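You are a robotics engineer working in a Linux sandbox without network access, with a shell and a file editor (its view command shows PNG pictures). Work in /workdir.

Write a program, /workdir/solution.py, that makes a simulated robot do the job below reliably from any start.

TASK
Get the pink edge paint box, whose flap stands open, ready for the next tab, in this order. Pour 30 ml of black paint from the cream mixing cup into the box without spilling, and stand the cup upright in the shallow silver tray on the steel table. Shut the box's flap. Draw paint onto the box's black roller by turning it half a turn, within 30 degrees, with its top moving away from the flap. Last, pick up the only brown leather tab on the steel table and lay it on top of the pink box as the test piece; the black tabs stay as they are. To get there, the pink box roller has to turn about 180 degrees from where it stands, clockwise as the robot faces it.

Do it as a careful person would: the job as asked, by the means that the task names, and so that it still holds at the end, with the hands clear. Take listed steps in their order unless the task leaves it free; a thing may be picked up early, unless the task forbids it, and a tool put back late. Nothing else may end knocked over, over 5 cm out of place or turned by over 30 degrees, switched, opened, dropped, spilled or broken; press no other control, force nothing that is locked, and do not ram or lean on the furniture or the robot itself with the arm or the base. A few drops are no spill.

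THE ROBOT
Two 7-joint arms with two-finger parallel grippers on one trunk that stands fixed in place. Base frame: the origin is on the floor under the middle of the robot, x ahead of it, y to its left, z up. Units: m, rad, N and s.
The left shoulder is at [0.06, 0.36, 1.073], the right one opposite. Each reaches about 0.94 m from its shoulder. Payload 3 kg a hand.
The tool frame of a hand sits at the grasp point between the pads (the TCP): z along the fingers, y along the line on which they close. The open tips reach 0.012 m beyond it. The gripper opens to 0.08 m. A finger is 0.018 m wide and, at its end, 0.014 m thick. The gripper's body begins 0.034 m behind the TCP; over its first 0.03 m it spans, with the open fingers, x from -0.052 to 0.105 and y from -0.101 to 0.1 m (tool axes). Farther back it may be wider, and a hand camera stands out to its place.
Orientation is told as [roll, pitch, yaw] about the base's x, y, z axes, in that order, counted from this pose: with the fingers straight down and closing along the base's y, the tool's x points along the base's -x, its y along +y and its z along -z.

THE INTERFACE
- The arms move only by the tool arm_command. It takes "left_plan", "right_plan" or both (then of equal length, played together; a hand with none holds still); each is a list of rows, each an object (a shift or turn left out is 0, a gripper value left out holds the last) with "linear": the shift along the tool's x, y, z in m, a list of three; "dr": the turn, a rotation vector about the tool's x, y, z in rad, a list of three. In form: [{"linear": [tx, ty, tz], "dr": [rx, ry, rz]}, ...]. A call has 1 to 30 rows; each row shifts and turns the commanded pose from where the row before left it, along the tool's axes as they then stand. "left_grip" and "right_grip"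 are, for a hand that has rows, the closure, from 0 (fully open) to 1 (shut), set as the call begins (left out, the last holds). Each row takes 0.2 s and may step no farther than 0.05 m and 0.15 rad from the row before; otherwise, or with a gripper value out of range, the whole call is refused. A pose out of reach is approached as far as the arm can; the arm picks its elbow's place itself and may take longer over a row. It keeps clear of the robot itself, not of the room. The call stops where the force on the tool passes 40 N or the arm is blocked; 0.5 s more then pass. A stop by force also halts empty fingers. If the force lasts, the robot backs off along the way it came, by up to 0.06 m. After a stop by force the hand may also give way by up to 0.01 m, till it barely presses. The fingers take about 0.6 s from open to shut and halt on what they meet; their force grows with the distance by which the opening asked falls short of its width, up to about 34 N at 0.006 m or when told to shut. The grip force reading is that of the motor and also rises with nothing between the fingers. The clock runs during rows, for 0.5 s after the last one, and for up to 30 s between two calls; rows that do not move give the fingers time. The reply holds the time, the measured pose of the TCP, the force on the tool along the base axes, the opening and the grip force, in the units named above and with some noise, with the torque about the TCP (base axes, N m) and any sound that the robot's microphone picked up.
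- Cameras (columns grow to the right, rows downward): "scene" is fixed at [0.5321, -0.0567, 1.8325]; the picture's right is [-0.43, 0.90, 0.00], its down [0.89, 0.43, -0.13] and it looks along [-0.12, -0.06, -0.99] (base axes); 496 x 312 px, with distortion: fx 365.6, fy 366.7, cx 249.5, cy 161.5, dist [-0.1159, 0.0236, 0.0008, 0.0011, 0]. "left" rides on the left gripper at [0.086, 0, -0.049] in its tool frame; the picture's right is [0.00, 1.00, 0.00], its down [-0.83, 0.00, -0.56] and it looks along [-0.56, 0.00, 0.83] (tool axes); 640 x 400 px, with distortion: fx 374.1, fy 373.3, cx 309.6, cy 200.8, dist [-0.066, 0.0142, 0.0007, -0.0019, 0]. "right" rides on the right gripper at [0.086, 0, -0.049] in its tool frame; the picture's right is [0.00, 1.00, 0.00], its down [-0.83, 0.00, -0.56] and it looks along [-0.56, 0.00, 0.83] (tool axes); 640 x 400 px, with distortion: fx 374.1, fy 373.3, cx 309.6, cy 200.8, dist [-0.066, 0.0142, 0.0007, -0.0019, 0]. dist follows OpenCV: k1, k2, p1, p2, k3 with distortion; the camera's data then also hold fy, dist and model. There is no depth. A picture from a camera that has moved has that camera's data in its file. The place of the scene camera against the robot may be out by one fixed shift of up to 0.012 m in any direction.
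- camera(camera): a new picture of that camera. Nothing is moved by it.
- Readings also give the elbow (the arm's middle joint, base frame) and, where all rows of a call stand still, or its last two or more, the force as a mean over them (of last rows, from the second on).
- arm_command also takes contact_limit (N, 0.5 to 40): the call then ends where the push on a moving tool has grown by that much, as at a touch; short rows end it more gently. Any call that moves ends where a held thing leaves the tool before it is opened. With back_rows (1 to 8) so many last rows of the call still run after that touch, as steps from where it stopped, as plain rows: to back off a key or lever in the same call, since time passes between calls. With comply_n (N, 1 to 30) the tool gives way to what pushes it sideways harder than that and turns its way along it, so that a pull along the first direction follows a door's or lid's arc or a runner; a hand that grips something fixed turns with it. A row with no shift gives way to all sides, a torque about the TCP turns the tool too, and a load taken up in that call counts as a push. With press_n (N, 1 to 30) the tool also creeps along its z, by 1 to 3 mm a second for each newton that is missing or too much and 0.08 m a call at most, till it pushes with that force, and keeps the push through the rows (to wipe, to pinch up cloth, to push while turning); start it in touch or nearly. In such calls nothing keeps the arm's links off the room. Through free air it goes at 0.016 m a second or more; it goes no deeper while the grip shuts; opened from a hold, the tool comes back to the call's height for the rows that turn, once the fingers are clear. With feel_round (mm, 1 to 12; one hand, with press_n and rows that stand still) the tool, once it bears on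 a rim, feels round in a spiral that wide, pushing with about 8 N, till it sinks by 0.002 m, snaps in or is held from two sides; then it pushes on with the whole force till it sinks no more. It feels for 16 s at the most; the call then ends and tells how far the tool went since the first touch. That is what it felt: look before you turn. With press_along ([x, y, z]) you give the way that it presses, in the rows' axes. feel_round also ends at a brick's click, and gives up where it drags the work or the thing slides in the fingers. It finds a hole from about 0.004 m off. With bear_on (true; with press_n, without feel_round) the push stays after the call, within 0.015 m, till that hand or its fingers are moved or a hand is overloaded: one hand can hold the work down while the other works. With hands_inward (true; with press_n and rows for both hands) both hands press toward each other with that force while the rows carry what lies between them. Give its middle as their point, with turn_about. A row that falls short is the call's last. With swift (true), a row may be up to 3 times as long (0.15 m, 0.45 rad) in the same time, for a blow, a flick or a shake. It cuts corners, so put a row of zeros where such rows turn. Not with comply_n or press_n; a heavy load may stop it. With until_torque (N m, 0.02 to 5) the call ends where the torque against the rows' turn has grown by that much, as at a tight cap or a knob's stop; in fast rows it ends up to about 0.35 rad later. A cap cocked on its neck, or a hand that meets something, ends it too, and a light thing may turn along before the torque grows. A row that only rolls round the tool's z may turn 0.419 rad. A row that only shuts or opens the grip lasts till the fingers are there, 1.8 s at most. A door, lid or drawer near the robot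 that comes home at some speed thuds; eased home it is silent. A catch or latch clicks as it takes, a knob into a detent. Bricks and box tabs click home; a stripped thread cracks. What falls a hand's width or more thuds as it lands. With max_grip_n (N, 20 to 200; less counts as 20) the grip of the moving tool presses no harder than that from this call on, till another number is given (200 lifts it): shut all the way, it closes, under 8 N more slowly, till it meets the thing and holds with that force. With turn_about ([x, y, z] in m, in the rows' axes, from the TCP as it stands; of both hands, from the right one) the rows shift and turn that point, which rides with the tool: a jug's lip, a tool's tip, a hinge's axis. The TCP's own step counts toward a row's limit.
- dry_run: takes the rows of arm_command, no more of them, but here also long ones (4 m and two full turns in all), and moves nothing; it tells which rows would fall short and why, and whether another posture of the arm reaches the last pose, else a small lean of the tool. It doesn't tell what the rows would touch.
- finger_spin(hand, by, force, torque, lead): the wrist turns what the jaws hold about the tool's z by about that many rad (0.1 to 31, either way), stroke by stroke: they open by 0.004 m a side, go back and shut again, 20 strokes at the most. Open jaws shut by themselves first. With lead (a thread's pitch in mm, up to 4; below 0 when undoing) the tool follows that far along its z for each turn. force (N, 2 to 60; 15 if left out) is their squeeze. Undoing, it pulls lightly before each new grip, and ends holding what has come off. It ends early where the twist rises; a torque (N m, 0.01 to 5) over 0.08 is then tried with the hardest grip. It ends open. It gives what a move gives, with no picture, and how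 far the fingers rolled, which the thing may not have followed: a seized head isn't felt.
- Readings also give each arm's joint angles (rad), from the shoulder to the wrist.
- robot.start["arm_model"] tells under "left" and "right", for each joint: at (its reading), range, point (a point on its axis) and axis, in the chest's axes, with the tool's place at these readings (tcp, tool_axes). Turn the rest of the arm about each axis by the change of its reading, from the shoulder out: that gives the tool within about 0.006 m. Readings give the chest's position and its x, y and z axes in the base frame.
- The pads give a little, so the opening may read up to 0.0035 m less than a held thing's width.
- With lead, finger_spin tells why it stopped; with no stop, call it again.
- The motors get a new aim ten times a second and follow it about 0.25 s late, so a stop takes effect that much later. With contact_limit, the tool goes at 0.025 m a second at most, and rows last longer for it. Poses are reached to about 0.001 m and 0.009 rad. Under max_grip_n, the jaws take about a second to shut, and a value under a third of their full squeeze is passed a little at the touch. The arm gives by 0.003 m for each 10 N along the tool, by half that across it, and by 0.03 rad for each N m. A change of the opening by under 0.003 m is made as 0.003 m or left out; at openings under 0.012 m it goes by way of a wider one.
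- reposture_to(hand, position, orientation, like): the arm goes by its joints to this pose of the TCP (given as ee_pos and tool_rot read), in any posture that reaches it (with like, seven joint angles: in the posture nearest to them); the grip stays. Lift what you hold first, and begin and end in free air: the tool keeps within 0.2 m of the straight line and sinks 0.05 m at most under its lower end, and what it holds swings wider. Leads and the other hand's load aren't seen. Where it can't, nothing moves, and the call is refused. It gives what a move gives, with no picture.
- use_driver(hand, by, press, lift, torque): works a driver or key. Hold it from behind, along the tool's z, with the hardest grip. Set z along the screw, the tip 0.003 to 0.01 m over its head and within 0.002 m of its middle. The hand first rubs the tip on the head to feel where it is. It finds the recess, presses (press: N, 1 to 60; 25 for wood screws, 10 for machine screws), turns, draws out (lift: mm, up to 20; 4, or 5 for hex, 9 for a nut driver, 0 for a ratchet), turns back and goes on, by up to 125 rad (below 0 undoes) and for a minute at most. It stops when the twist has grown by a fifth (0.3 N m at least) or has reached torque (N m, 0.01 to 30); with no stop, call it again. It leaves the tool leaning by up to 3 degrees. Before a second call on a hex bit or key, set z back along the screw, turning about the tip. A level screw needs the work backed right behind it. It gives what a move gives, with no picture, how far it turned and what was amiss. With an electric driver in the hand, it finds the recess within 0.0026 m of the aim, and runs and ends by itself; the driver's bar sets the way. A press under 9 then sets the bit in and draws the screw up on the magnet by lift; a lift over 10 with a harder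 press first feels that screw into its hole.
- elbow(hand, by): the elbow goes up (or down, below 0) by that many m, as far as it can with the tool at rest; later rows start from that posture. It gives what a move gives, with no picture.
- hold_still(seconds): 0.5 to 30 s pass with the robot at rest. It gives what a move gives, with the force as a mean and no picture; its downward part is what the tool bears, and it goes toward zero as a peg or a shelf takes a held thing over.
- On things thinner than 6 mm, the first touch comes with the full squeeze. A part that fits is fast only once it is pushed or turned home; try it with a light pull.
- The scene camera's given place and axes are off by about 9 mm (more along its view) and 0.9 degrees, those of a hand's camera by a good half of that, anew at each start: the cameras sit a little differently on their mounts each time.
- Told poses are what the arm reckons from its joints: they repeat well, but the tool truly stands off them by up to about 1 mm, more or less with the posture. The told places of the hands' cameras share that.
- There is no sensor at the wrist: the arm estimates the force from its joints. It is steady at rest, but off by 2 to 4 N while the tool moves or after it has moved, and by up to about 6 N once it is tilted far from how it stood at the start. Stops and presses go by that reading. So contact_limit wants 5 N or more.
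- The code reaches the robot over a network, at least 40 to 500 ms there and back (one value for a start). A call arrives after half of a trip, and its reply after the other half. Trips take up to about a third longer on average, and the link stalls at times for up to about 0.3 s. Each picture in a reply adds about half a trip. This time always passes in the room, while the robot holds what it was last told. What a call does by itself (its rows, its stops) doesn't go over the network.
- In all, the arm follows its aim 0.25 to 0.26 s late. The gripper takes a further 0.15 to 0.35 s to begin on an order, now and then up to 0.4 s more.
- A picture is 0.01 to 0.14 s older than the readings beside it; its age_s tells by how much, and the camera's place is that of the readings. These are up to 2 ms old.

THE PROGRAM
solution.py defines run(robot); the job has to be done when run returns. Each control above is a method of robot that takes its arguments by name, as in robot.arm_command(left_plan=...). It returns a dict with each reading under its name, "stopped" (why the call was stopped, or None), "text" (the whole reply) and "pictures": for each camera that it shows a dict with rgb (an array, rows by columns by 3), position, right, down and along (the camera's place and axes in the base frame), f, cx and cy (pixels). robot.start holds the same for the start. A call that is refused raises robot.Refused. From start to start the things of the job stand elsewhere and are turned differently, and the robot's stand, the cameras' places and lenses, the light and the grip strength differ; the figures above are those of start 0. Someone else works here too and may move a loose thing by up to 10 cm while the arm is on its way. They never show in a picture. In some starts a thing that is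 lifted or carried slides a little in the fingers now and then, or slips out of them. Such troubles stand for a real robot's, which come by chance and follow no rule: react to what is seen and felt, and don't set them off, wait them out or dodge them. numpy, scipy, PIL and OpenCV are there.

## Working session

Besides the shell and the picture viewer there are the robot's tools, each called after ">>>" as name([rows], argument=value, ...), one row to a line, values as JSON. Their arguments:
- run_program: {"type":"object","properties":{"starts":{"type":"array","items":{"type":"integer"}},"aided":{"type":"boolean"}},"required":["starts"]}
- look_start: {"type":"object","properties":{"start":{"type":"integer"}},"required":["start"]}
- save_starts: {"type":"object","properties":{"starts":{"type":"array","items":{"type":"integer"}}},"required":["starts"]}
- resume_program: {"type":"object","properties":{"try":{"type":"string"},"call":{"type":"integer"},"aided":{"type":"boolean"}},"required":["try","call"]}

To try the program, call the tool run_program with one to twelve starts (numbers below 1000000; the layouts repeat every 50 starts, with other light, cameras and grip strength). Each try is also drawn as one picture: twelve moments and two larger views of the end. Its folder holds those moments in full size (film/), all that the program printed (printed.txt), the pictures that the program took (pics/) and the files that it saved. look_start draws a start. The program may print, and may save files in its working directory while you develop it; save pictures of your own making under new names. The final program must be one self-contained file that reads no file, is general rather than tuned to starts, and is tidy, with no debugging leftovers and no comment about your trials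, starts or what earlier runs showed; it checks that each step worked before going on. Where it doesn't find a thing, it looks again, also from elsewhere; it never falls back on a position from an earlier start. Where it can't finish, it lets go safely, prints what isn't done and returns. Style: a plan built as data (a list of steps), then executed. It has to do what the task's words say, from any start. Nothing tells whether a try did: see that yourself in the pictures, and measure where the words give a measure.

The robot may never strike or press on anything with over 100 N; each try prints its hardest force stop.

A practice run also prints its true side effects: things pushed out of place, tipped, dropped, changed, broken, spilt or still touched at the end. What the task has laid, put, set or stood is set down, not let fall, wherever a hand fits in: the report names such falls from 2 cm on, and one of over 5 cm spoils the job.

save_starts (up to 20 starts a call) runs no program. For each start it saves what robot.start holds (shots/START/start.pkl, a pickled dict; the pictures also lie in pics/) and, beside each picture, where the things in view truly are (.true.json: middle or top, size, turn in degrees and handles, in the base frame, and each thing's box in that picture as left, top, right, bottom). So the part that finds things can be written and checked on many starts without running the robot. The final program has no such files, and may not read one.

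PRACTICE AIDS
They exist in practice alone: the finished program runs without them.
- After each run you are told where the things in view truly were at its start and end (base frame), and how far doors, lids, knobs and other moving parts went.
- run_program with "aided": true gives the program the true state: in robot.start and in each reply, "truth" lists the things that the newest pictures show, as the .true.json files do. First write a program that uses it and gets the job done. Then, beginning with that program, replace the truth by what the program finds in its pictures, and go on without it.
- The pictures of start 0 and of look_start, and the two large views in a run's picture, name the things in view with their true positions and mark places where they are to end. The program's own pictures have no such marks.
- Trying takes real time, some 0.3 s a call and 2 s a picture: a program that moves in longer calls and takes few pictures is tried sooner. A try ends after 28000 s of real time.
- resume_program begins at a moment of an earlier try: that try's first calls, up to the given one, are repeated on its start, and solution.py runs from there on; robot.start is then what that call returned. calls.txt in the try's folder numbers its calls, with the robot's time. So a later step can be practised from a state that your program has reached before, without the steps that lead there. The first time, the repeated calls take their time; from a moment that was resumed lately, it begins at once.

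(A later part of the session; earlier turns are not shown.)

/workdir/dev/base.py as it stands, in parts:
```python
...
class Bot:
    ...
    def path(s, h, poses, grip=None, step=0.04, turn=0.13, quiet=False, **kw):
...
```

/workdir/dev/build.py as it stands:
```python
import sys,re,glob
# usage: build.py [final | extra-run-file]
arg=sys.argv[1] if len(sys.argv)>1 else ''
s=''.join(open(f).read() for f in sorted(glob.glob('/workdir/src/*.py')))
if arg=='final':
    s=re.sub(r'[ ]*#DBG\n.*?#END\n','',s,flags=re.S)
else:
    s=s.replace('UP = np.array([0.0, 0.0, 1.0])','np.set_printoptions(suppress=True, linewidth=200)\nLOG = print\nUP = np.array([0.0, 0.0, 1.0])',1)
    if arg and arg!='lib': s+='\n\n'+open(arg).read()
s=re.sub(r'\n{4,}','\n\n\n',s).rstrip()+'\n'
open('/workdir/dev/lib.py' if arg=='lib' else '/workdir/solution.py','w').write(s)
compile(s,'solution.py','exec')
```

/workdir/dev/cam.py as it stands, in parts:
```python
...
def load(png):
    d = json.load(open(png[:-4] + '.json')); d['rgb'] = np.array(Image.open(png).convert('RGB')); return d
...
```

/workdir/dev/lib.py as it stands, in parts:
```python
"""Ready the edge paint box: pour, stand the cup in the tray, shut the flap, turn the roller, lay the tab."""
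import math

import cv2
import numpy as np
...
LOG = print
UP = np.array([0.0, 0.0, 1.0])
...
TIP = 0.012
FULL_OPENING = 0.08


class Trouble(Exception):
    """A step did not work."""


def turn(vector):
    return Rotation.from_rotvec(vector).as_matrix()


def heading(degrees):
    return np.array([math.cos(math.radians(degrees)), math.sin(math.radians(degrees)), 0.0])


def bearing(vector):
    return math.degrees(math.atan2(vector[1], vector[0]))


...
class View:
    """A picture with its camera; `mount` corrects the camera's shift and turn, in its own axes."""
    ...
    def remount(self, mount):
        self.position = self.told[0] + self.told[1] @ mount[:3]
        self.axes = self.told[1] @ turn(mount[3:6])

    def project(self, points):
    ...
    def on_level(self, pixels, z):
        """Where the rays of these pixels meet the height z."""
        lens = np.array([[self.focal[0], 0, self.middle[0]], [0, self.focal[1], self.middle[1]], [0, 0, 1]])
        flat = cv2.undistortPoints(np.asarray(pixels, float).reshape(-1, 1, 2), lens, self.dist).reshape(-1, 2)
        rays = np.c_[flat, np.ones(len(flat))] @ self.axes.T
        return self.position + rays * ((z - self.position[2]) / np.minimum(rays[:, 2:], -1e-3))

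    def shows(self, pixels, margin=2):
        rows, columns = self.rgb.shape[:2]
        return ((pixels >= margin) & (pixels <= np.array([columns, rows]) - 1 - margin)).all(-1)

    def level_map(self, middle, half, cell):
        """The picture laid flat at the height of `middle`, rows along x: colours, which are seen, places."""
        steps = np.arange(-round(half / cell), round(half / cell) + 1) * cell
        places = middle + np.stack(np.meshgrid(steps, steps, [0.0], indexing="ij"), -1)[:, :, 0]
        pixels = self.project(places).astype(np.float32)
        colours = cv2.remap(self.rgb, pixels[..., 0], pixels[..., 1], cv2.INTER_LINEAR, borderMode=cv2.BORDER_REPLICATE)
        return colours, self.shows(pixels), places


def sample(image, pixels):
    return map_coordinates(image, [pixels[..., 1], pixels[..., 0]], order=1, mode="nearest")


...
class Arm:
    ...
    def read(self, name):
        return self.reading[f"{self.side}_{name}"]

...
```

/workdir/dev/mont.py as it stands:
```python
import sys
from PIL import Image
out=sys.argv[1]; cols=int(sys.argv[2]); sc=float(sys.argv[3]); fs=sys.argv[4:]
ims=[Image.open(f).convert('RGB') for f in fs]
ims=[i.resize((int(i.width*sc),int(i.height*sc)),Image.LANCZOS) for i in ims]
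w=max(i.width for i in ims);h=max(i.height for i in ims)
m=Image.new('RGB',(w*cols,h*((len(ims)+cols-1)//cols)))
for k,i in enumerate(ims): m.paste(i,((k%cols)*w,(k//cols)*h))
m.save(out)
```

View /workdir/tmp/m.png

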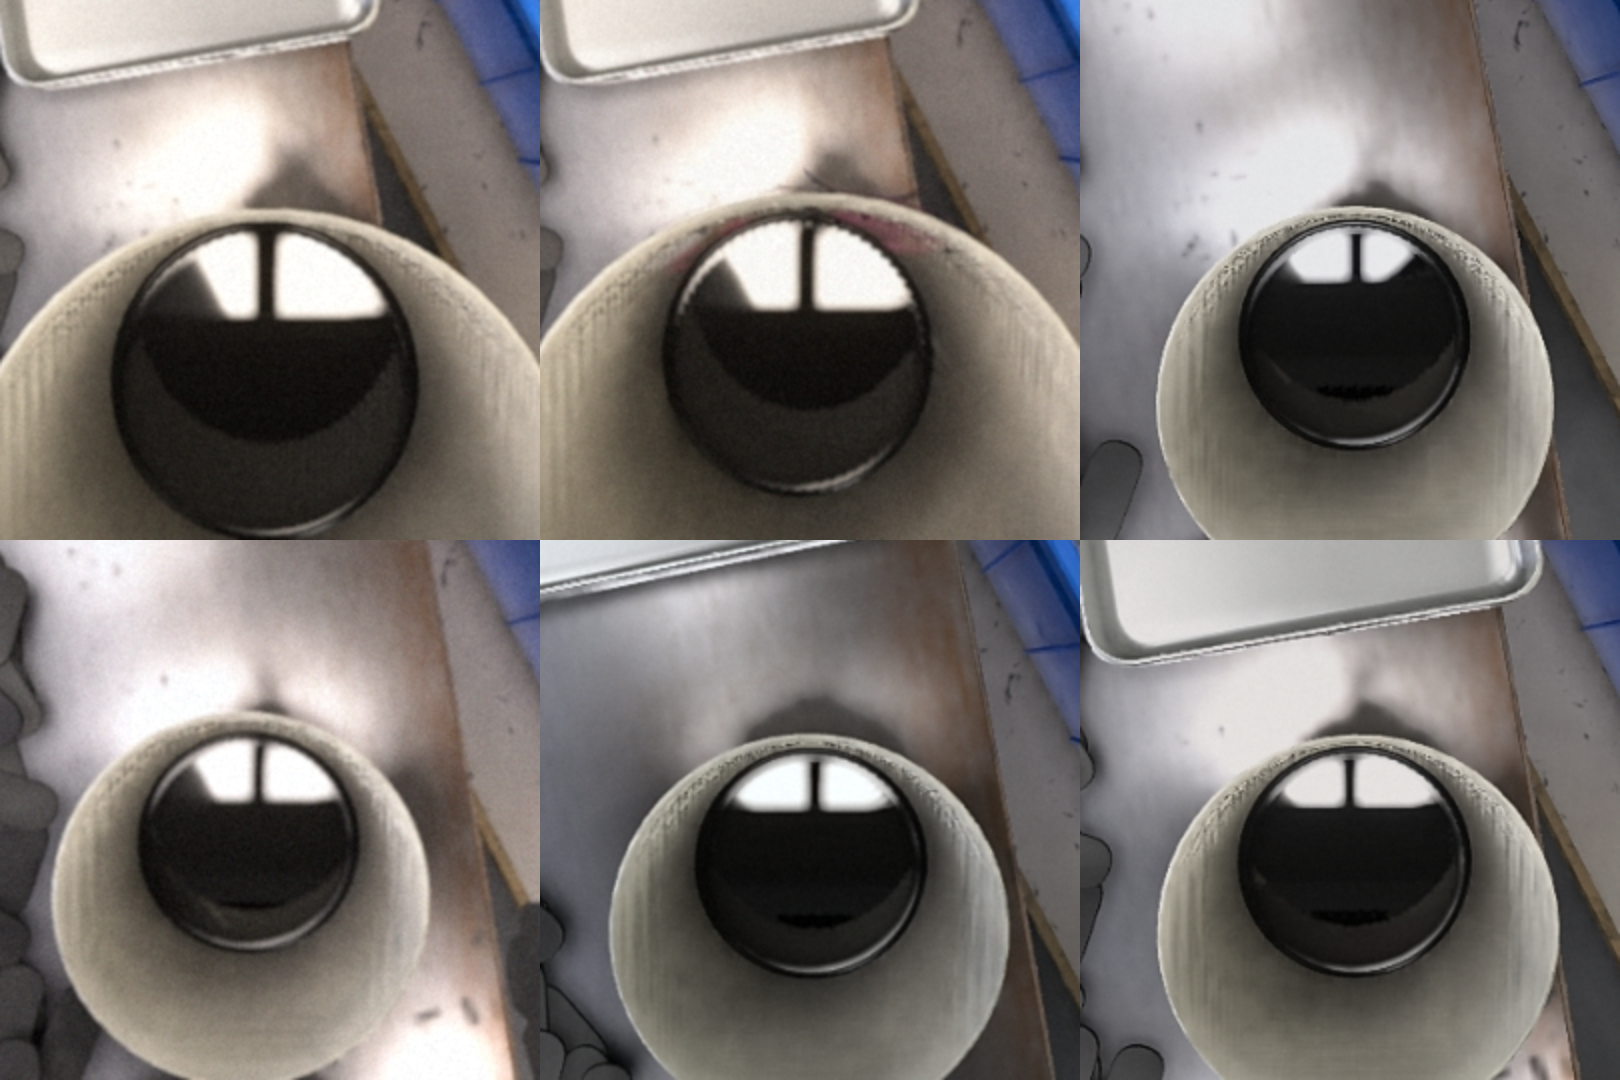

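```bash
cd /workdir && python - <<'E'
import re
s=open('src/10_head.py').read()
s=s.replace('''import math

import cv2''','''import itertools
import math
from dataclasses import dataclass, replace

import cv2''')
s=s.replace('''FULL_OPENING = 0.08
''','''FULL_OPENING = 0.08
MOUNT_DOUBT = np.array([0.004, 0.004, 0.008, 0.01, 0.01, 0.01])

# The sizes of the things. On the box, u runs along the hinge and v from the roller to the fill opening.
TABLE = 0.75
BOX_TOP = 0.808
HINGE = np.array([0.0, 0.011, 0.001])
FLAP_OPEN = 115.0
ROLLER_V = -0.030
ROLLER_RADIUS = 0.0187
CUP_HEIGHT = 0.09
CUP_RADIUS = 0.036
CUP_WALL = 0.0015
CUP_TAPER = 0.008 / CUP_HEIGHT
TRAY_SIZE = (0.18, 0.13)
TRAY_RIM = TABLE + 0.016
TAB_SIZE = (0.031, 0.016)
''')
open('src/10_head.py','w').write(s)
E
cat > src/30_box.py <<'E'
# ---------------------------------------------------------------- the paint box

def block(us, vs, zs):
    return np.array(list(itertools.product(us, vs, zs)), float)


BOX_BODY = [block((-0.051, 0.051), (-0.0597, 0.0595), (-0.037, -0.008)),
            block((-0.055, 0.055), (-0.04, 0.065), (-0.0064, -0.003)),
            block((-0.055, -0.035), (-0.064, 0.0), (-0.0064, -0.003)),
            block((0.035, 0.055), (-0.064, 0.0), (-0.0064, -0.003))]
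BOX_FLAP = block((-0.05, 0.05), (0.0, 0.051), (-0.0021, -0.0006))
BOX_WINDOWS = [block((-0.035, 0.035), (-0.055, -0.01), [0.0]), block((-0.044, 0.044), (0.014, 0.054), [0.0])]


@dataclass
class Box:
    top: np.ndarray
    yaw: float
    flap: float = FLAP_OPEN

    def place(self, points):
        return self.top + np.asarray(points) @ turn(UP * math.radians(self.yaw)).T

    def at(self, u, v, z=0.0):
        return self.place([u, v, z])

    def blocks(self):
        return self.place(BOX_BODY + [BOX_FLAP @ turn([math.radians(self.flap), 0, 0]).T + HINGE])


def pinkness(rgb):
    return (rgb[..., 0] + rgb[..., 2]) / 2 - rgb[..., 1]


def pink_patch(view):
    """Mask of the largest pink patch of a picture."""
    rgb = gaussian_filter(view.rgb, (0.7, 0.7, 0))
    pink = (pinkness(rgb) > np.maximum(22, 0.22 * rgb[..., 0])) & (rgb[..., 0] > 1.1 * rgb[..., 2]) & (rgb[..., 2] > rgb[..., 1])
    _, labels = cv2.connectedComponents(cv2.dilate(pink.astype(np.uint8), np.ones((5, 5))))
    return pink & (labels == np.bincount(labels[pink], minlength=1).argmax())


def hull_middle(pixels):
    moments = cv2.moments(cv2.convexHull(np.asarray(pixels, np.float32).reshape(-1, 2)))
    return np.array([moments["m10"], moments["m01"]]) / max(moments["m00"], 1e-9)


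def pink_place(view):
    """Rough place of the box's top in any picture, or None."""
    pixels = np.argwhere(pink_patch(view))[:, ::-1]
    area = len(pixels) * ((view.position[2] - BOX_TOP) / view.focal[0]) ** 2
    return view.on_level(hull_middle(pixels), BOX_TOP)[0] if area > 0.001 else None


def box_overlap(view, box, pink):
    """How well the box's drawing covers the pink patch, from 0 to 1."""
    drawn = np.zeros(pink.shape, np.uint8)
    *body, flap = box.blocks()
    for corners, value in [(b, 1) for b in body] + [(box.place(w), 0) for w in BOX_WINDOWS] + [(flap, 1)]:
        cv2.fillConvexPoly(drawn, cv2.convexHull(view.project(corners).round().astype(np.int32)), value)
    return (pink & (drawn > 0)).sum() / max((pink | (drawn > 0)).sum(), 1)


def centred(view, box, middle):
    """The box shifted so that its outline has that middle in the picture."""
    for _ in range(2):
        drawn, seen = view.on_level([hull_middle(view.project(box.blocks())), middle], box.top[2])
        box = replace(box, top=box.top + seen - drawn)
    return box


def spot_box(view, flap):
    """The box in a near picture, to a few mm and degrees, or None."""
    place, pink = pink_place(view), pink_patch(view)
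    if place is None:
        return None
    middle = hull_middle(np.argwhere(pink)[:, ::-1])
    trials = [centred(view, Box(place, yaw, flap), middle) for yaw in np.arange(-180.0, 180.0, 4.0)]
    box = max(trials, key=lambda trial: box_overlap(view, trial, pink))
    return box if box_overlap(view, box, pink) > 0.5 else None


def box_edges(view, box, reach):
    """Points of the box's outline as weights of its corners, their normals and where the picture has them."""
    blocks = box.blocks()
    corners = view.project(blocks).astype(np.float32)
    hulls = [cv2.convexHull(c, returnPoints=False)[:, 0] for c in corners]
    weights, normals = [], []
    for k, hull in enumerate(hulls):
        for a, b in zip(hull, np.roll(hull, -1)):
            length, side = np.linalg.norm(blocks[k, a] - blocks[k, b]), corners[k, b] - corners[k, a]
            normal = np.array([side[1], -side[0]]) / np.linalg.norm(side)
            for share in np.arange(0.01, length - 0.01, 0.003) / length if length > 0.035 else []:
                pixel = view.project(blocks[k, a] + share * (blocks[k, b] - blocks[k, a])) + normal
                if all(cv2.pointPolygonTest(c[h], tuple(pixel), False) < 0 for c, h in zip(corners, hulls)):
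                    weight = np.zeros(blocks.shape[:2])
                    weight[k, a], weight[k, b] = 1 - share, share
                    weights.append(weight.ravel())
                    normals.append(normal)
    weights, normals = np.array(weights), np.array(normals)
    pixels = view.project(weights @ blocks.reshape(-1, 3))
    found, drop = strongest(-slope(across(pinkness(view.rgb), pixels, normals, reach)), pixels, normals)
    good = (drop > 3) & view.shows(pixels, 4)
    return weights[good], normals[good], found[good]


def fit_box(views, box, mount, calibrate=False):
    """Fit the box, and if asked the camera's mount, to pictures. Returns both and the share of edges that fit."""
    def unpack(x):
        trial = replace(box, top=np.array([x[0], x[1], box.top[2]]), yaw=x[2])
        for view in views:
            view.remount(x[3:] if calibrate else mount)
        return trial

    def prior(x):
        return x[3:] / MOUNT_DOUBT if calibrate else []

    def middle_errors(x):
        trial = unpack(x)
        errors = [hull_middle(view.project(trial.blocks())) - middle for view, middle in zip(views, middles)]
        return np.concatenate(errors + [prior(x), [x[2] - box.yaw]])

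    def edge_errors(x):
        corners = unpack(x).blocks().reshape(-1, 3)
        return np.concatenate([((view.project(w @ corners) - p) * n).sum(1) for view, (w, n, p) in zip(views, edges)])

    x = np.r_[box.top[:2], box.yaw, mount if calibrate else []]
    scale = np.r_[0.003, 0.003, 1.0, MOUNT_DOUBT][:len(x)]
    if calibrate:
        middles = [hull_middle(np.argwhere(pink_patch(view))[:, ::-1]) for view in views]
        x = least_squares(middle_errors, x, x_scale=scale, diff_step=1e-3, loss="soft_l1", f_scale=3).x
    for reach in (12, 7, 4, 3):
        trial = unpack(x)
        edges = [box_edges(view, trial, reach) for view in views]
        if sum(len(w) for w, _, _ in edges) < 30:
            return box, mount, 0.0
        x = least_squares(lambda x: np.r_[softened(edge_errors(x), reach / 3), prior(x)], x, x_scale=scale, max_nfev=10).x
    fitting = (np.abs(edge_errors(x)) < 1.5).sum() / (120 * len(views))
    return unpack(x), x[3:] if calibrate else mount, fitting


E
python - <<'E'
s=open('/workdir/src/20_cam.py').read()
i=s.index('def sample(')
s=s[:i]+'''def across(image, pixels, normals, reach):
    """Profiles of an image through these pixels, along their normals, in half pixels."""
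    spots = pixels[:, None] + np.arange(-reach, reach + 0.1, 0.5)[:, None] * normals[:, None]
    return map_coordinates(image, [spots[..., 1], spots[..., 0]], order=1, mode="nearest")


def slope(profiles):
    return 2 * gaussian_filter1d(profiles, 1.5, axis=1, order=1, mode="nearest")


def strongest(profiles, pixels, normals):
    """The pixel, to a fraction, at which each profile is highest, and that height."""
    i = np.clip(profiles.argmax(1), 1, profiles.shape[1] - 2)
    a, b, c = (profiles[np.arange(len(i)), i + k] for k in (-1, 0, 1))
    steps = i + np.clip(0.5 * (a - c) / np.minimum(a - 2 * b + c, -1e-9), -1, 1) - profiles.shape[1] // 2
    return pixels + 0.5 * steps[:, None] * normals, b


def softened(errors, scale):
    """Errors whose squares grow only slowly beyond `scale`, so that strays count for little."""
    return np.sign(errors) * scale * np.sqrt(np.log1p((errors / scale) ** 2))


def outline(size, corner, yaw=0.0, count=120):
    """Evenly spread points and outward normals of a level rectangle with rounded corners."""
    angles = np.radians(np.arange(0.5, 361))
    rays = np.c_[np.cos(angles), np.sin(angles), 0 * angles]
    fine = corner * rays + np.sign(rays) * (np.r_[size, 0] / 2 - corner)
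    way = np.r_[0, np.cumsum(np.linalg.norm(np.diff(fine, axis=0), axis=1))]
    spots = np.linspace(0, way[-1], count, endpoint=False)
    points, normals = (np.column_stack([np.interp(spots, way, c) for c in a.T]) for a in (fine, rays))
    axes = turn(UP * math.radians(yaw))
    return points @ axes.T, normals @ axes.T


def circle(radius):
    return outline((2 * radius, 2 * radius), radius)


def match_outlines(view, middle, half, cell, shapes, hidden=None, count=1):
    """The places within `half` of `middle` where edges run along one of the shapes: (score, place, shape's index)."""
    border = max(np.abs(points).max() for points, _ in shapes) + 2 * cell
    colours, seen, places = view.level_map(middle, half + border, cell, hidden)
    logs = np.log(gaussian_filter(colours, (0.8, 0.8, 0)) + 20)
    layers = np.stack([logs.mean(-1), 2 * (logs[..., :2].mean(-1) - logs[..., 2])], -1)
    steps = np.gradient(layers, axis=0) + 1j * np.gradient(layers, axis=1)
    edges = seen * (steps ** 2).sum(-1) / ((np.abs(steps) ** 2).sum(-1) + 0.02 ** 2)
    size = 2 * round(half / cell) + 1
    first = (len(edges) - size) // 2
    scores = np.zeros((len(shapes), size, size), np.float32)
    real, imag = edges.real.astype(np.float32), edges.imag.astype(np.float32)
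    for score, (points, normals) in zip(scores, shapes):
        for (i, j), (x, y) in zip(first + np.round(points[:, :2] / cell).astype(int), normals[:, :2]):
            score += (x * x - y * y) * real[i:i + size, j:j + size] + 2 * x * y * imag[i:i + size, j:j + size]
        score /= len(points)
    best, places = scores.max(0), places[first:first + size, first:first + size]
    matches = []
    for _ in range(count):
        i, j = np.unravel_index(best.argmax(), best.shape)
        matches.append((float(best[i, j]), places[i, j], int(scores[:, i, j].argmax())))
        best[np.linalg.norm(places - places[i, j], axis=-1) < 0.03] = -1
    return matches


'''
s=s.replace('''    def level_map(self, middle, half, cell):''','''    def level_map(self, middle, half, cell, hidden=None):''')
s=s.replace('''        return colours, self.shows(pixels), places''','''        seen = self.shows(pixels)
        if hidden is not None:
            seen &= cv2.remap(hidden, pixels[..., 0], pixels[..., 1], cv2.INTER_NEAREST) == 0
        return colours, seen, places''')
open('/workdir/src/20_cam.py','w').write(s)
E
cat > dev/t_box.py <<'E'
import sys,glob,json,time; sys.path.insert(0,'dev')
from lib import *
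from cam import load
def truth(s,name): return [t for t in json.load(open(f'shots/{s}/pics/000_scene.true.json'))['things'] if t['name']==name]
errs=[]
for s in range(50):
    v=View(load(f'shots/{s}/pics/000_scene.png')); p=pink_place(v); t=truth(s,'edge paint box')
    errs.append(None if p is None or not t else int(1000*np.linalg.norm(p[:2]-t[0]['centre'][:2])))
print(errs)
for s in (44,8,24,9):
    t=truth(s,'edge paint box')[0]['centre']
    for side in('right','left'):
        V=[View(load(f)) for f in sorted(glob.glob(f'runs/012_start{s}/pics/*{side}.png'))[1:5]]
        t0=time.time(); b=spot_box(V[0],115); t1=time.time()
        b2,m,fit=fit_box(V,b,np.zeros(6),True)
        print(s,side,(1000*(b.top-t)[:2]).round(1),b.yaw,round(box_overlap(View(V[0].picture),b,pink_patch(V[0])),2),'->',(1000*(b2.top-t)[:2]).round(1),round(b2.yaw,2),(1000*m).round(1),round(fit,2),round(t1-t0,2),round(time.time()-t1,2))
        print('    single',[((1000*(r[0].top-t)[:2]).round(1).tolist(),round(r[2],2)) for r in (fit_box([v],spot_box(v,115),m) for v in V)])
E
python dev/build.py lib && python dev/t_box.py
```

```text
[11, 8, 26, 10, 10, 12, 14, 15, 13, 19, 15, 25, 2, 15, 28, 11, 30, 10, 11, 5, 15, 7, 17, 33, 7, 6, 18, 10, 19, 15, 10, 15, 18, 10, 23, 12, 14, 9, 25, 31, 26, 34, 7, 6, 14, 8, 10, 27, 32, 3]
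44 right [4. 1.] -4.0 0.83 -> [0.2 0. ] -4.74 [-0.8 -0.8  2.6 13.3 -2.   6.6] 1.29 0.08 0.32
    single [([0.1, 0.0], np.float64(1.23)), ([0.2, 0.0], np.float64(1.56)), ([0.2, 0.1], np.float64(1.22)), ([0.2, -0.1], np.float64(1.16))]
44 left [-0.7  0. ] -4.0 0.84 -> [-0.2  0.7] -5.25 [ 0.4 -1.1  4.  -2.8 -0.2 16.9] 1.2 0.07 0.32
    single [([-0.3, 0.8], np.float64(1.23)), ([0.1, 0.7], np.float64(1.12)), ([-0.2, 1.0], np.float64(1.23)), ([-0.2, 0.5], np.float64(1.21))]
8 right [-2.6 -6.8] -4.0 0.81 -> [ 0.3 -0.4] -4.8 [ 4.3  4.1 -4.5  5.5  6.1 -6.9] 1.27 0.07 0.33
    single [([0.3, -0.4], np.float64(1.21)), ([0.4, -0.3], np.float64(1.56)), ([0.4, -0.4], np.float64(1.21)), ([0.2, -0.4], np.float64(1.15))]
8 left [0.8 7. ] -4.0 0.81 -> [-0.3 -0.1] -4.62 [ -4.2  -0.   -3.1   5.9  -9.8 -10.3] 1.19 0.07 0.33
    single [([-0.4, -0.1], np.float64(1.23)), ([-0.4, -0.1], np.float64(1.13)), ([-0.2, -0.1], np.float64(1.21)), ([-0.4, 0.0], np.float64(1.21))]
24 right [0.7 0.5] -4.0 0.84 -> [ 0.8 -0.1] -4.17 [ 0.3  0.6  5.   4.  -4.4  1. ] 1.28 0.08 0.31
    single [([0.8, -0.2], np.float64(1.23)), ([0.7, -0.2], np.float64(1.55)), ([0.9, 0.2], np.float64(1.22)), ([0.8, -0.4], np.float64(1.14))]
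24 left [-1.1  0.3] -4.0 0.8 -> [0.3 0.3] -5.29 [ 1.1 -2.1  6.9 -9.  -4.7  9.9] 1.18 0.07 0.33
    single [([0.1, 0.2], np.float64(1.23)), ([0.6, 0.3], np.float64(1.12)), ([0.2, 0.3], np.float64(1.19)), ([0.3, 0.1], np.float64(1.21))]
9 right [ 0.9 -0.8] -4.0 0.83 -> [ 1.1 -0.4] -5.21 [-1.2 -0.9  4.9 -1.1  3.7  7. ] 1.29 0.07 0.33
    single [([1.1, -0.4], np.float64(1.23)), ([1.1, -0.6], np.float64(1.56)), ([1.0, -0.3], np.float64(1.21)), ([1.3, -0.4], np.float64(1.16))]
9 left [ 4.4 -7.6] -4.0 0.68 -> [1.  0.2] -5.77 [  5.6  -8.3  16.7 -14.3   5.2  20.9] 1.05 0.07 0.32
    single [([0.8, 0.2], np.float64(1.22)), ([1.2, 0.0], np.float64(1.11)), ([1.2, 0.5], np.float64(1.17)), ([0.3, 0.2], np.float64(0.85))]
```

```bash
cd /workdir && python - <<'E'
s=open('src/30_box.py').read()
s=s.replace('''    good = (drop > 3) & view.shows(pixels, 4)
    return weights[good], normals[good], found[good]
''','''    good = (drop > 3) & view.shows(pixels, 4)
    return weights[good], normals[good], found[good], len(good)
''')
s=s.replace('''for view, (w, n, p) in zip(views, edges)])''','''for view, (w, n, p, _) in zip(views, edges)])''')
s=s.replace('''        if sum(len(w) for w, _, _ in edges) < 30:''','''        if sum(len(edge[0]) for edge in edges) < 30:''')
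s=s.replace('''.sum() / (120 * len(views))''','''.sum() / sum(edge[3] for edge in edges)''')
open('src/30_box.py','w').write(s)
E
python dev/build.py lib && cat > dev/t_scene.py <<'E'
import sys,glob,json,time; sys.path.insert(0,'dev')
from lib import *
from cam import load
def truth(s,name): return [t for t in json.load(open(f'shots/{s}/pics/000_scene.true.json'))['things'] if t['name']==name]
trays=[outline(np.array(TRAY_SIZE)-.003,0.012,y) for y in range(0,180,4)]
for s in range(50):
    v=View(load(f'shots/{s}/pics/000_scene.png')); out=f'{s:2d} '
    for name,z,shapes in (('mixing cup',.84,[circle(.036)]),('drying tray',.766,trays)):
        t=truth(s,name); t0=time.time()
        M=match_outlines(v,np.array([.62,0,z]),.45,.003,shapes,count=5)
        out+=' | '+' '.join(f"{'*' if t and np.linalg.norm(p[:2]-t[0]['centre'][:2])<.035 else ' '}{sc:.2f}" for sc,p,k in M)+(' seen' if t and 'box' in t[0] else ' ----')
    print(out,round(time.time()-t0,2))
E
python dev/t_scene.py; python dev/mont.py tmp/m.png 3 1.0 runs/012_start{44,8,24}/pics/*scene.png
```

```text
 0  | *0.88  0.61  0.59  0.54  0.53 seen | *0.85  0.57  0.53  0.52  0.52 seen 0.89
 1  | *0.88  0.55  0.54  0.49  0.48 seen | *0.83  0.75  0.54  0.52  0.52 seen 0.78
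 2  | *0.93  0.52  0.51  0.50  0.50 seen | *0.81  0.63  0.58  0.56  0.53 seen 0.8
 3  | *0.71  0.56  0.54  0.50  0.50 seen | *0.88  0.57  0.53  0.53  0.52 seen 0.8
 4  | *0.83  0.54  0.54  0.53  0.51 seen | *0.81  0.69  0.67  0.59  0.56 seen 0.79
 5  | *0.95  0.57  0.51  0.47  0.46 seen | *0.89  0.62  0.56  0.56  0.55 seen 0.79
 6  | *0.93  0.56  0.55  0.54  0.54 seen | *0.86  0.69  0.68  0.61  0.58 seen 0.81
 7  | *0.82  0.75  0.55  0.54  0.51 seen | *0.87  0.71  0.60  0.55  0.55 seen 0.81
 8  | *0.75  0.62  0.56  0.56  0.55 seen | *0.81  0.68  0.54  0.49  0.47 seen 0.82
 9  |  0.68 *0.67  0.54  0.54  0.53 seen | *0.82  0.73  0.55  0.55  0.54 seen 0.82
10  | *0.90  0.56  0.54  0.53  0.53 seen | *0.88  0.71  0.66  0.55  0.55 seen 0.83
11  | *0.94  0.65  0.64  0.52  0.52 seen | *0.79  0.59  0.58  0.53  0.51 seen 0.83
12  | *0.84  0.61  0.55  0.55  0.53 seen | *0.87  0.61  0.59  0.58  0.57 seen 0.82
13  | *0.78  0.62  0.54  0.52  0.51 seen | *0.82  0.67  0.64  0.56  0.56 seen 0.81
14  | *0.92  0.55  0.53  0.50  0.48 seen | *0.83  0.78  0.70  0.66  0.57 seen 0.8
15  | *0.75  0.60  0.58  0.56  0.51 seen | *0.93  0.63  0.58  0.56  0.56 seen 0.81
16  | *0.85  0.59  0.58  0.54  0.52 seen | *0.77  0.64  0.64  0.60  0.55 seen 0.81
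17  | *0.90 *0.59  0.58  0.50  0.48 seen | *0.89  0.75  0.69  0.67  0.59 seen 0.81
18  | *0.66  0.53  0.45  0.45  0.44 seen | *0.81  0.71  0.60  0.59  0.58 seen 0.78
19  | *0.88  0.53  0.50  0.50  0.50 seen | *0.79  0.70  0.63  0.60  0.59 seen 0.8
20  | *0.86  0.55  0.55  0.52  0.51 seen | *0.71  0.66  0.63  0.61  0.56 seen 0.77
21  | *0.88  0.59  0.55  0.54  0.49 seen | *0.81  0.75  0.74  0.60  0.56 seen 0.79
22  | *0.84  0.55  0.54  0.52 *0.50 seen | *0.84  0.61  0.54  0.53  0.50 seen 0.79
23  | *0.87  0.60  0.58  0.53  0.52 seen | *0.88  0.75  0.58  0.51  0.51 seen 0.8
24  | *0.78  0.72  0.65  0.55  0.55 seen | *0.90  0.72  0.59  0.56  0.54 seen 0.78
25  | *0.77  0.49  0.49  0.46  0.45 seen | *0.90  0.57  0.54  0.54  0.50 seen 0.77
26  | *0.98  0.53  0.52  0.47  0.47 seen | *0.92  0.68  0.58  0.58  0.51 seen 0.78
27  | *0.81  0.62  0.49  0.48  0.45 seen | *0.91  0.66  0.63  0.63  0.55 seen 0.78
28  | *0.75  0.66  0.56  0.54  0.51 seen | *0.78  0.71  0.63  0.60  0.56 seen 0.83
29  | *0.80  0.60  0.60  0.59  0.55 seen | *0.93  0.62  0.60  0.56  0.56 seen 0.82
30  | *0.92  0.59  0.51  0.48  0.48 seen | *0.78  0.71  0.68  0.62  0.61 seen 0.83
31  | *0.90  0.52  0.51  0.50  0.47 seen | *0.80  0.62  0.60  0.53  0.52 seen 0.8
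32  | *0.80  0.62  0.54 *0.50  0.49 seen | *0.77  0.69  0.69  0.55  0.53 seen 0.81
33  | *0.84  0.56  0.53  0.47  0.45 seen | *0.81  0.70  0.61  0.60  0.53 seen 0.8
34  | *0.81  0.60  0.57  0.50  0.48 seen | *0.91  0.75  0.58  0.51  0.49 seen 0.81
35  | *0.88  0.76  0.57  0.49  0.49 seen | *0.68  0.66  0.65  0.65  0.56 seen 0.83
36  | *0.81  0.63  0.57  0.56  0.48 seen | *0.88  0.64  0.58  0.58  0.55 seen 0.82
37  | *0.87  0.59  0.56  0.52  0.50 seen | *0.83  0.71  0.62  0.59  0.55 seen 0.8
38  | *0.81  0.57  0.53  0.52  0.51 seen | *0.86  0.61  0.60  0.57  0.52 seen 0.8
39  | *0.89  0.56  0.49 *0.49  0.49 seen | *0.84  0.67  0.65  0.63  0.59 seen 0.8
40  | *0.87  0.51  0.51  0.51  0.49 seen |  0.88  0.73  0.62  0.54  0.54 seen 0.83
41  | *0.90  0.57  0.57  0.54  0.52 seen | *0.81  0.62  0.56  0.55  0.54 seen 0.85
42  | *0.83  0.53  0.48  0.46  0.46 seen | *0.91  0.71  0.63  0.59  0.53 seen 0.83
43  | *0.89  0.55  0.54  0.54  0.51 seen | *0.69  0.63  0.63  0.56  0.56 seen 0.83
44  | *0.86  0.57  0.52  0.51  0.50 seen | *0.88  0.60  0.53  0.50  0.49 seen 0.83
45  | *0.84  0.58  0.57  0.51  0.51 seen | *0.87  0.70  0.62  0.59  0.57 seen 1.03
46  | *0.88  0.51  0.51  0.51  0.50 seen | *0.84  0.66  0.65  0.60  0.60 seen 0.84
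47  | *0.82  0.67  0.57  0.56  0.56 seen | *0.79  0.62  0.61  0.58  0.55 seen 0.83
48  | *0.92  0.64 *0.59  0.53  0.52 seen | *0.81  0.54  0.52  0.52  0.50 seen 0.85
49  | *0.82  0.58  0.58  0.56  0.54 seen | *0.82  0.67  0.63  0.60  0.56 seen 0.81
```

View /workdir/tmp/m.png

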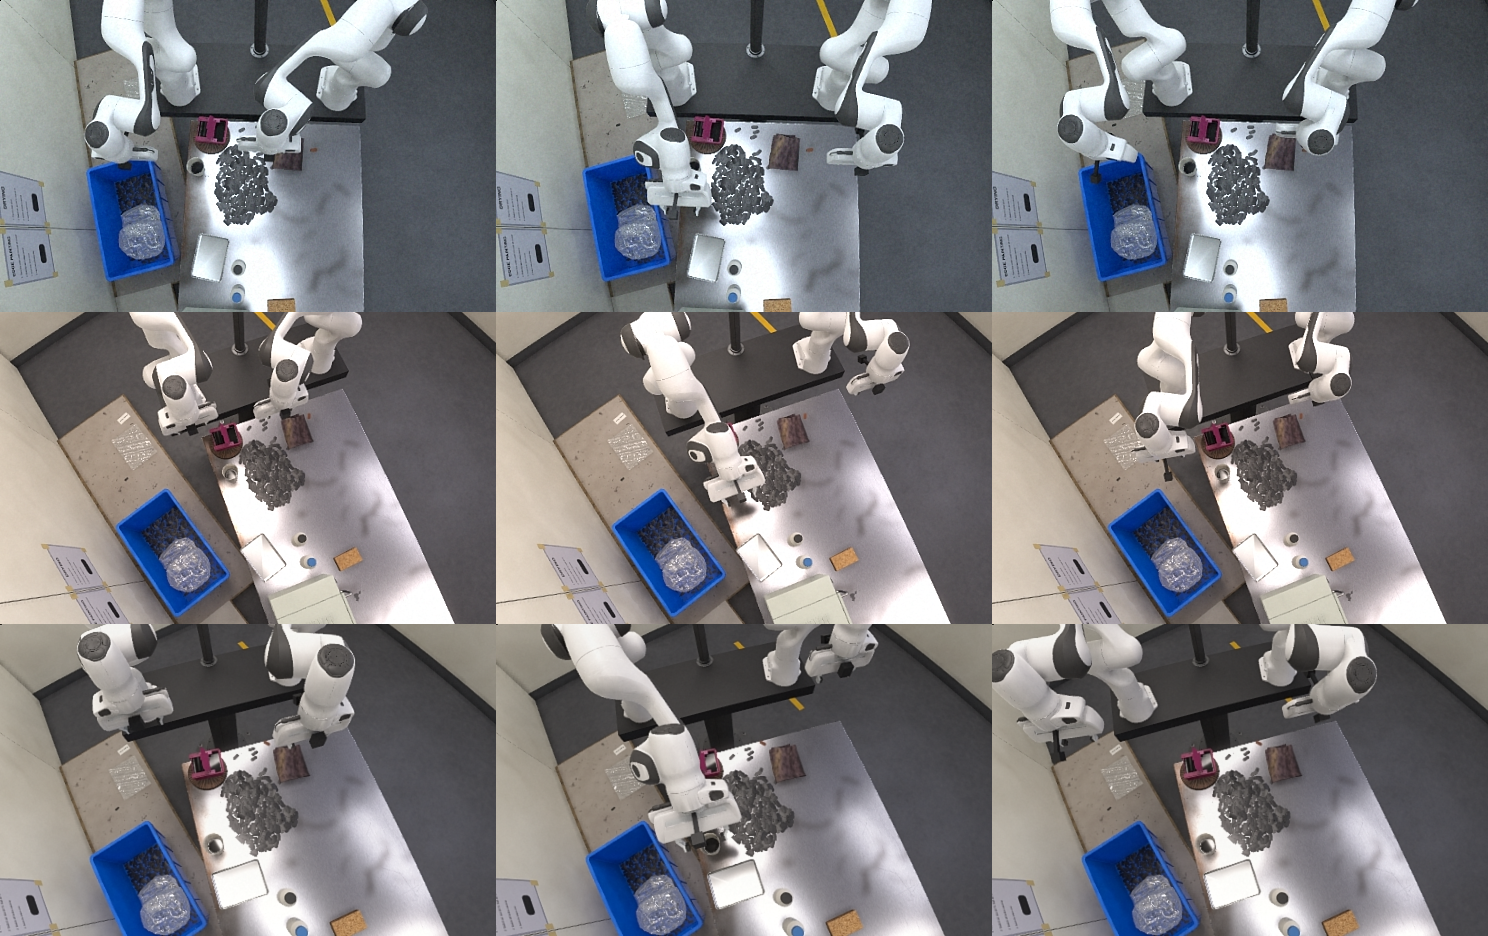

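```bash
cd /workdir && cat > src/35_cup.py <<'E'
# ---------------------------------------------------------------- the cup

RING = circle(1.0)[0]


@dataclass
class Cup:
    """The middle of the rim, the axis toward the rim, and how far under the rim the paint stands."""
    rim: np.ndarray
    axis: np.ndarray
    depth: float

    @property
    def foot(self):
        return self.rim - CUP_HEIGHT * self.axis

    def spokes(self):
        return RING @ turn(np.cross(UP, self.axis)).T

    def rim_points(self, radius=CUP_RADIUS):
        return self.rim + radius * self.spokes()

    def paint_points(self):
        tops, walls = self.rim_points(CUP_RADIUS - CUP_WALL), -self.axis - CUP_TAPER * self.spokes()
        return tops + walls * (self.rim[2] - self.depth * self.axis[2] - tops[:, 2:]) / walls[:, 2:]


def millilitres(depth):
    """The paint in an upright cup that stands this far under the rim."""
    radii = CUP_RADIUS - CUP_WALL - CUP_TAPER * np.array([depth, CUP_HEIGHT - CUP_FLOOR])
    return 1e6 * math.pi * (radii[0] ** 3 - radii[1] ** 3) / (3 * CUP_TAPER)


def tilt_to_keep(volume):
    """The tilt at which just that many ml stay in the cup."""
    depths = np.linspace(0, CUP_HEIGHT - CUP_FLOOR, 300)
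    radii = CUP_RADIUS - CUP_WALL - CUP_TAPER * depths

    def kept(tilt):
        chords = np.clip((radii[0] - depths / math.tan(math.radians(tilt))) / radii, -1, 1)
        return 1e6 * np.mean(radii ** 2 * (np.arccos(chords) - chords * np.sqrt(1 - chords ** 2))) * depths[-1]

    return brentq(lambda tilt: kept(tilt) - np.clip(volume, 0.1, kept(1.0)), 1.0, 100.0)


def ring_in_picture(view, points):
    pixels = view.project(points)
    normals = pixels - pixels.mean(0)
    return pixels, normals / np.linalg.norm(normals, axis=1, keepdims=True)


def cup_edges(view, cup, reach):
    """For the rim and for the paint: the normals, where the picture has the edge, which are clear, and which could be."""
    grey = view.rgb.mean(-1)
    rim, rim_normals = ring_in_picture(view, cup.rim_points())
    paint, paint_normals = ring_in_picture(view, cup.paint_points())
    mouth = view.project(cup.rim_points(CUP_RADIUS - CUP_WALL)).astype(np.float32)
    in_mouth = np.array([cv2.pointPolygonTest(mouth, tuple(p), True) for p in paint]) > reach / 2 + 1
    off_paint = np.array([cv2.pointPolygonTest(paint.astype(np.float32), tuple(p), True) for p in rim]) < -reach - 3
    yellow = view.rgb[..., :2].mean(-1) - view.rgb[..., 2]
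    change = 0.4 * np.abs(slope(across(grey, rim, rim_normals, reach))) - slope(across(yellow, rim, rim_normals, reach))
    rim_found, rim_step = strongest(change, rim, rim_normals)
    darkest_beyond = np.minimum.accumulate(across(grey, paint, paint_normals, reach)[:, ::-1], axis=1)[:, ::-1]
    paint_found, paint_step = strongest(slope(darkest_beyond), paint, paint_normals)
    rim_seen, paint_seen = view.shows(rim, reach) & off_paint, view.shows(paint, reach) & in_mouth
    return ((rim_normals, rim_found, rim_seen & (rim_step > 2), rim_seen),
            (paint_normals, paint_found, paint_seen & (paint_step > 3), paint_seen))


def fit_cup(view, cup, doubt, reaches):
    """Fit the cup to a picture, from a guess with these doubts of (x, y, z, two tilts). None if it does not fit."""
    def unpack(x):
        return Cup(cup.rim + x[:3], turn([x[3], x[4], 0]) @ cup.axis, cup.depth + x[5])

    def errors(x):
        trial = unpack(x)
        return [((view.project(points) - found) * normals).sum(1)[clear]
                for points, (normals, found, clear, _) in zip((trial.rim_points(), trial.paint_points()), edges)]

    x, doubt = np.zeros(6), np.r_[doubt, 0.03]
    for reach in reaches:
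        edges = cup_edges(view, unpack(x), reach)
        x = least_squares(lambda x: np.r_[softened(np.concatenate(errors(x)), reach / 4), x / doubt], x,
                          x_scale=0.003, max_nfev=15).x
    fitting = [(np.abs(e) < 1.5).sum() / max(edge[3].sum(), 30) for e, edge in zip(errors(x), edges)]
    #DBG
    LOG(f"  cup fit {np.round(fitting, 2)} seen {[int(e[3].sum()) for e in edges]} x {(1000 * x).round(1)} ml {millilitres(unpack(x).depth):.1f}")
    #END
    return unpack(x) if min(fitting) > 0.5 else None


def paint_depth(view, cup):
    """The depth at which the paint's edge stands out best."""
    def step(depth):
        pixels, normals = ring_in_picture(view, replace(cup, depth=depth).paint_points())
        inside, outside = (across(grey, pixels + k * normals, normals, 1) for k in (-2, 4))
        return np.median(np.log(outside.mean(1) + 20) - np.log(inside.min(1) + 20))

    grey = view.rgb.mean(-1)
    return max(np.arange(0.008, CUP_HEIGHT, 0.001), key=step)


def rough_cups(view, middle, half, cell):
    rim = np.array([middle[0], middle[1], TABLE + CUP_HEIGHT])
    return [place for score, place, _ in match_outlines(view, rim, half, cell, [circle(CUP_RADIUS)], count=3) if score > 0.55]


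def standing_cup(view, middle, half):
    """A cup with paint in it that stands within `half` of `middle`, or None."""
    for rim in rough_cups(view, middle, half, 0.001):
        cup = Cup(rim, UP, 0.0)
        cup = fit_cup(view, replace(cup, depth=paint_depth(view, cup)), [0.01, 0.01, 0.002, 0.005, 0.005], (7, 5, 3, 3))
        if cup and abs(cup.rim[2] - rim[2]) < 0.008:
            return cup
    return None


E
cat > src/40_things.py <<'E'
# ---------------------------------------------------------------- the tray and the tab

@dataclass
class Flat:
    """Something flat: its middle and the heading of its long side."""
    middle: np.ndarray
    yaw: float


TRAY_YAWS = np.arange(0.0, 180.0, 3.0)
TRAY_SHAPES = [outline(np.array(TRAY_SIZE) - 0.003, 0.012, yaw) for yaw in TRAY_YAWS]


def rough_trays(view, middle, half, cell, least=0.6, hidden=None):
    rim = np.array([middle[0], middle[1], TRAY_RIM])
    matches = match_outlines(view, rim, half, cell, TRAY_SHAPES, hidden, count=3)
    #DBG
    LOG(f"  tray {[(round(s, 2), p[:2].round(3).tolist(), float(TRAY_YAWS[k])) for s, p, k in matches]}")
    #END
    return [Flat(place, TRAY_YAWS[k]) for score, place, k in matches if score > least]


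def brownness(rgb):
    red, green, blue = np.moveaxis(rgb, -1, 0)
    return np.minimum(1.5 * (red - green), np.minimum(red - blue, 5 * (green - blue) + 20)) / (red + 30)


def brown_tabs(view, middle, half, cell=0.0007):
    """The brown patches of a tab's size that lie at the height of `middle`, the brownest first."""
    colours, seen, places = view.level_map(middle, half, cell)
    brown = gaussian_filter(brownness(colours), 1.0) * seen
    tabs = []
    for level in (0.2, 0.28, 0.36, 0.44, 0.52):
        _, labels, stats, _ = cv2.connectedComponentsWithStats((brown > level).astype(np.uint8))
        for k in np.flatnonzero(np.abs(stats[:, 4] * cell ** 2 / (0.9 * np.prod(TAB_SIZE)) - 1) < 0.45):
            patch = labels == k
            points = places[patch]
            spreads, axes = np.linalg.eigh(np.cov(points[:, :2].T))
            misfit = np.abs(3.7 * np.sqrt(spreads[::-1]) / TAB_SIZE - 1).max()
            near, round_it = (cv2.dilate(patch.astype(np.uint8), np.ones((2 * round(r / cell) + 1,) * 2)) for r in (0.002, 0.006))
            contrast = np.median(brown[patch]) - np.median(brown[round_it > near])
            if misfit < 0.25 and contrast > 0.18 and seen[near > 0].all():
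                tabs.append((contrast - misfit, Flat(points.mean(0), bearing(axes[:, 1]))))
    #DBG
    LOG(f"  tabs {[(round(float(s), 2), t.middle[:2].round(4).tolist(), round(t.yaw)) for s, t in sorted(tabs, key=lambda t: -t[0])[:4]]}")
    #END
    return [tab for _, tab in sorted(tabs, key=lambda scored: -scored[0])]


E
sed -i 's/^CUP_WALL = 0.0015/CUP_WALL = 0.0015\nCUP_FLOOR = 0.002/' src/10_head.py
python dev/build.py lib && cat > dev/t_cup.py <<'E'
import sys,glob,json,time,pickle; sys.path.insert(0,'dev')
from lib import *
import lib
from cam import load
def truth(s,name): return [t for t in json.load(open(f'shots/{s}/pics/000_scene.true.json'))['things'] if t['name']==name]
M=pickle.load(open('tmp/mounts.pkl','rb'))
for s in (44,8,24,9):
    fs=sorted(glob.glob(f'runs/012_start{s}/pics/*right.png')); m=M[f'012_start{s}right']
    t=np.array(truth(s,'mixing cup')[0]['centre'])+UP*.045
    for f in [fs[5],fs[-2],fs[-1]]:
        v=View(load(f),m); t0=time.time(); c=standing_cup(v,t+[.02,.01,0],.13)
        print(s,f[-13:],None if c is None else ((1000*(c.rim-t)).round(1),round(c.depth,4)),round(time.time()-t0,2))
    t=truth(s,'drying tray')[0]; print(t['centre'],t['yaw']%180)
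    for f in fs[6:8]: rough_trays(View(load(f),m),t['centre'],.13,.0015)
    t=truth(s,'leather tab')[0]; print(t['centre'],t['yaw']%180)
    f=sorted(glob.glob(f'runs/012_start{s}/pics/*left.png'))[-1]; t0=time.time()
    brown_tabs(View(load(f),M[f'012_start{s}left']),np.array([.45,.2,.752]),.35,.001); print(time.time()-t0)
E
python dev/t_cup.py
```

```text
  cup fit [0.96 1.  ] seen [82, 63] x [0.6 0.6 0.6 2.4 0.7 3.8] ml 80.1
44 013_right.png (array([-0.4,  0.6,  0.6]), np.float64(0.0558)) 0.18
  cup fit [0.99 0.57] seen [120, 120] x [-0.4 -0.3 -1.1  5.2 -5.2 -9.6] ml 26.9
44 020_right.png (array([-0.4, -0.3, -1.1]), np.float64(0.0764)) 0.15
  cup fit [0.95 0.99] seen [87, 112] x [ 0.1  0.6 -0.   4.3 -1.7  0.5] ml 80.7
44 023_right.png (array([ 0.1, -0.4, -0. ]), np.float64(0.0555)) 0.16
[0.791, -0.176, 0.758] 171.0
  tray [(0.92, [0.791, -0.178], 171.0), (0.46, [0.758, -0.172], 171.0), (0.45, [0.812, -0.206], 81.0)]
  tray [(0.91, [0.788, -0.178], 171.0), (0.5, [0.758, -0.172], 171.0), (0.46, [0.889, -0.299], 18.0)]
[0.32, 0.251, 0.751] 100.0
  tabs [(0.35, [0.3206, 0.2495], 100), (0.24, [0.3206, 0.2497], 101)]
0.11056661605834961
  cup fit [0.84 0.99] seen [82, 69] x [ 1.2  1.2  0.6 -3.2  1.   1.9] ml 79.7
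8 013_right.png (array([ 0.2, -0.8,  0.6]), np.float64(0.0559)) 0.15
  cup fit [0.99 0.56] seen [120, 120] x [ -0.    0.2  -0.4   2.3  24.1 -20.7] ml 57.3
8 021_right.png (array([-0. , -0.8, -0.4]), np.float64(0.0643)) 0.21
  cup fit [0.94 0.99] seen [106, 120] x [-0.3 -0.4 -0.  -3.1 -6.1 -0.3] ml 80.2
8 023_right.png (array([-0.3, -0.4, -0. ]), np.float64(0.0557)) 0.16
[0.884, -0.273, 0.758] 16.0
  tray [(0.8, [0.887, -0.274], 15.0), (0.52, [0.929, -0.398], 18.0), (0.43, [0.922, -0.266], 18.0)]
  tray [(0.88, [0.881, -0.276], 15.0), (0.69, [0.956, -0.386], 18.0), (0.48, [0.989, -0.377], 18.0)]
[0.334, 0.183, 0.751] 151.0
  tabs [(0.34, [0.3334, 0.1838], 151), (0.23, [0.3333, 0.1839], 151)]
0.08129429817199707
  cup fit [0.89 0.78] seen [102, 120] x [ -0.5   0.8  -2.7   8.9   2.8 -13.2] ml 85.5
24 013_right.png (array([ 1.5, -1.2, -2.7]), np.float64(0.0538)) 0.18
  cup fit [0.96 0.86] seen [120, 120] x [-0.1  0.2 -0.1  3.7 -8.5  5.5] ml 80.9
24 020_right.png (array([-0.1, -0.8, -0.1]), np.float64(0.0555)) 0.15
  cup fit [1.   0.98] seen [90, 120] x [-0.5  0.6 -0.5  2.3 -6.7 -0.2] ml 79.9
24 022_right.png (array([-0.5, -0.4, -0.5]), np.float64(0.0558)) 0.13
[0.932, -0.143, 0.758] 91.0
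  tray [(0.87, [0.934, -0.143], 93.0), (0.48, [0.804, -0.142], 90.0), (0.45, [1.058, -0.158], 90.0)]
  tray [(0.89, [0.931, -0.144], 90.0), (0.49, [0.905, -0.173], 6.0), (0.48, [1.05, -0.155], 90.0)]
[0.619, 0.092, 0.758] 1.0
  tabs [(0.21, [0.4137, 0.1294], -146), (0.07, [0.4129, 0.1287], -147)]
0.08107519149780273
  cup fit [0.96 1.  ] seen [83, 71] x [ 1.3  0.2  0.5  1.4 -0.5  3.2] ml 78.8
9 013_right.png (array([ 2.3, -0.8,  0.5]), np.float64(0.0562)) 0.13
  cup fit [0.99 0.98] seen [120, 120] x [  0.4   0.7  -0.4  13.5 -11.7   5.6] ml 83.4
9 020_right.png (array([ 0.4, -2.3, -0.4]), np.float64(0.0546)) 0.14
  cup fit [0.94 1.  ] seen [86, 108] x [ -0.   -0.4   0.6   7.  -11.2   1.7] ml 80.3
9 023_right.png (array([-0. , -2.4,  0.6]), np.float64(0.0557)) 0.13
[0.8, -0.195, 0.758] 0.0
  tray [(0.69, [0.803, -0.196], 0.0), (0.41, [0.773, -0.196], 0.0), (0.38, [0.83, -0.173], 90.0)]
  tray [(0.94, [0.803, -0.198], 0.0), (0.48, [0.749, -0.198], 0.0), (0.46, [0.833, -0.198], 0.0)]
[0.498, 0.35, 0.751] 128.0
  tabs [(0.33, [0.4973, 0.3498], 128), (0.23, [0.4973, 0.3497], 128)]
0.07002115249633789
```

```bash
cd /workdir && cat > dev/t2.py <<'E'
import sys,glob,json,time,pickle; sys.path.insert(0,'dev')
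from lib import *
from cam import load
M=pickle.load(open('tmp/mounts.pkl','rb'))
ims=[]
for s,f in ((44,'020'),(8,'021'),(24,'020')):
    v=View(load(f'runs/012_start{s}/pics/{f}_right.png'),M[f'012_start{s}right'])
    t=np.array([t for t in json.load(open(f'shots/{s}/pics/000_scene.true.json'))['things'] if t['name']=='mixing cup'][0]['centre'])+UP*.045
    c=Cup(t,UP,.0557); im=cv2.resize(v.rgb.astype(np.uint8),None,fx=3,fy=3,interpolation=cv2.INTER_CUBIC)
    for P in (c.rim_points(),c.paint_points()):
        for p in v.project(P)[::3]: cv2.circle(im,tuple(((p+.5)*3).astype(int)),1,(0,255,0),-1)
    ims.append(cv2.getRectSubPix(im,(500,500),tuple(map(float,v.project(t)*3))))
im2=load(sorted(glob.glob('runs/012_start24/pics/*left.png'))[-1])['rgb']
b=np.clip(brownness(im2.astype(np.float32))*400,0,255).astype(np.uint8)
row=np.hstack([im2,np.dstack([b]*3),np.zeros((400,220,3),np.uint8)])
cv2.imwrite('tmp/m.png',np.vstack([np.hstack(ims),row])[...,::-1])
E
python dev/t2.py; grep -i "tab" runs/012_start24/printed.txt | head -3; ls runs/012_start24; python - <<'E'
import json,glob
for f in glob.glob('/workdir/shots/24/pics/*true.json'):
    print(f,[(t['centre'],t['yaw']) for t in json.load(open(f))['things'] if t['name']=='leather tab'][:2])
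E
```

```text
calls.txt
film
film.png
pics
printed.txt
solution.py
/workdir/shots/24/pics/000_scene.true.json [([0.619, 0.092, 0.758], 1.0), ([0.645, 0.08, 0.758], -39.0)]
/workdir/shots/24/pics/000_right.true.json [([0.619, 0.092, 0.758], 1.0), ([0.645, 0.08, 0.758], -39.0)]
/workdir/shots/24/pics/000_left.true.json [([0.619, 0.092, 0.758], 1.0), ([0.645, 0.08, 0.758], -39.0)]
```

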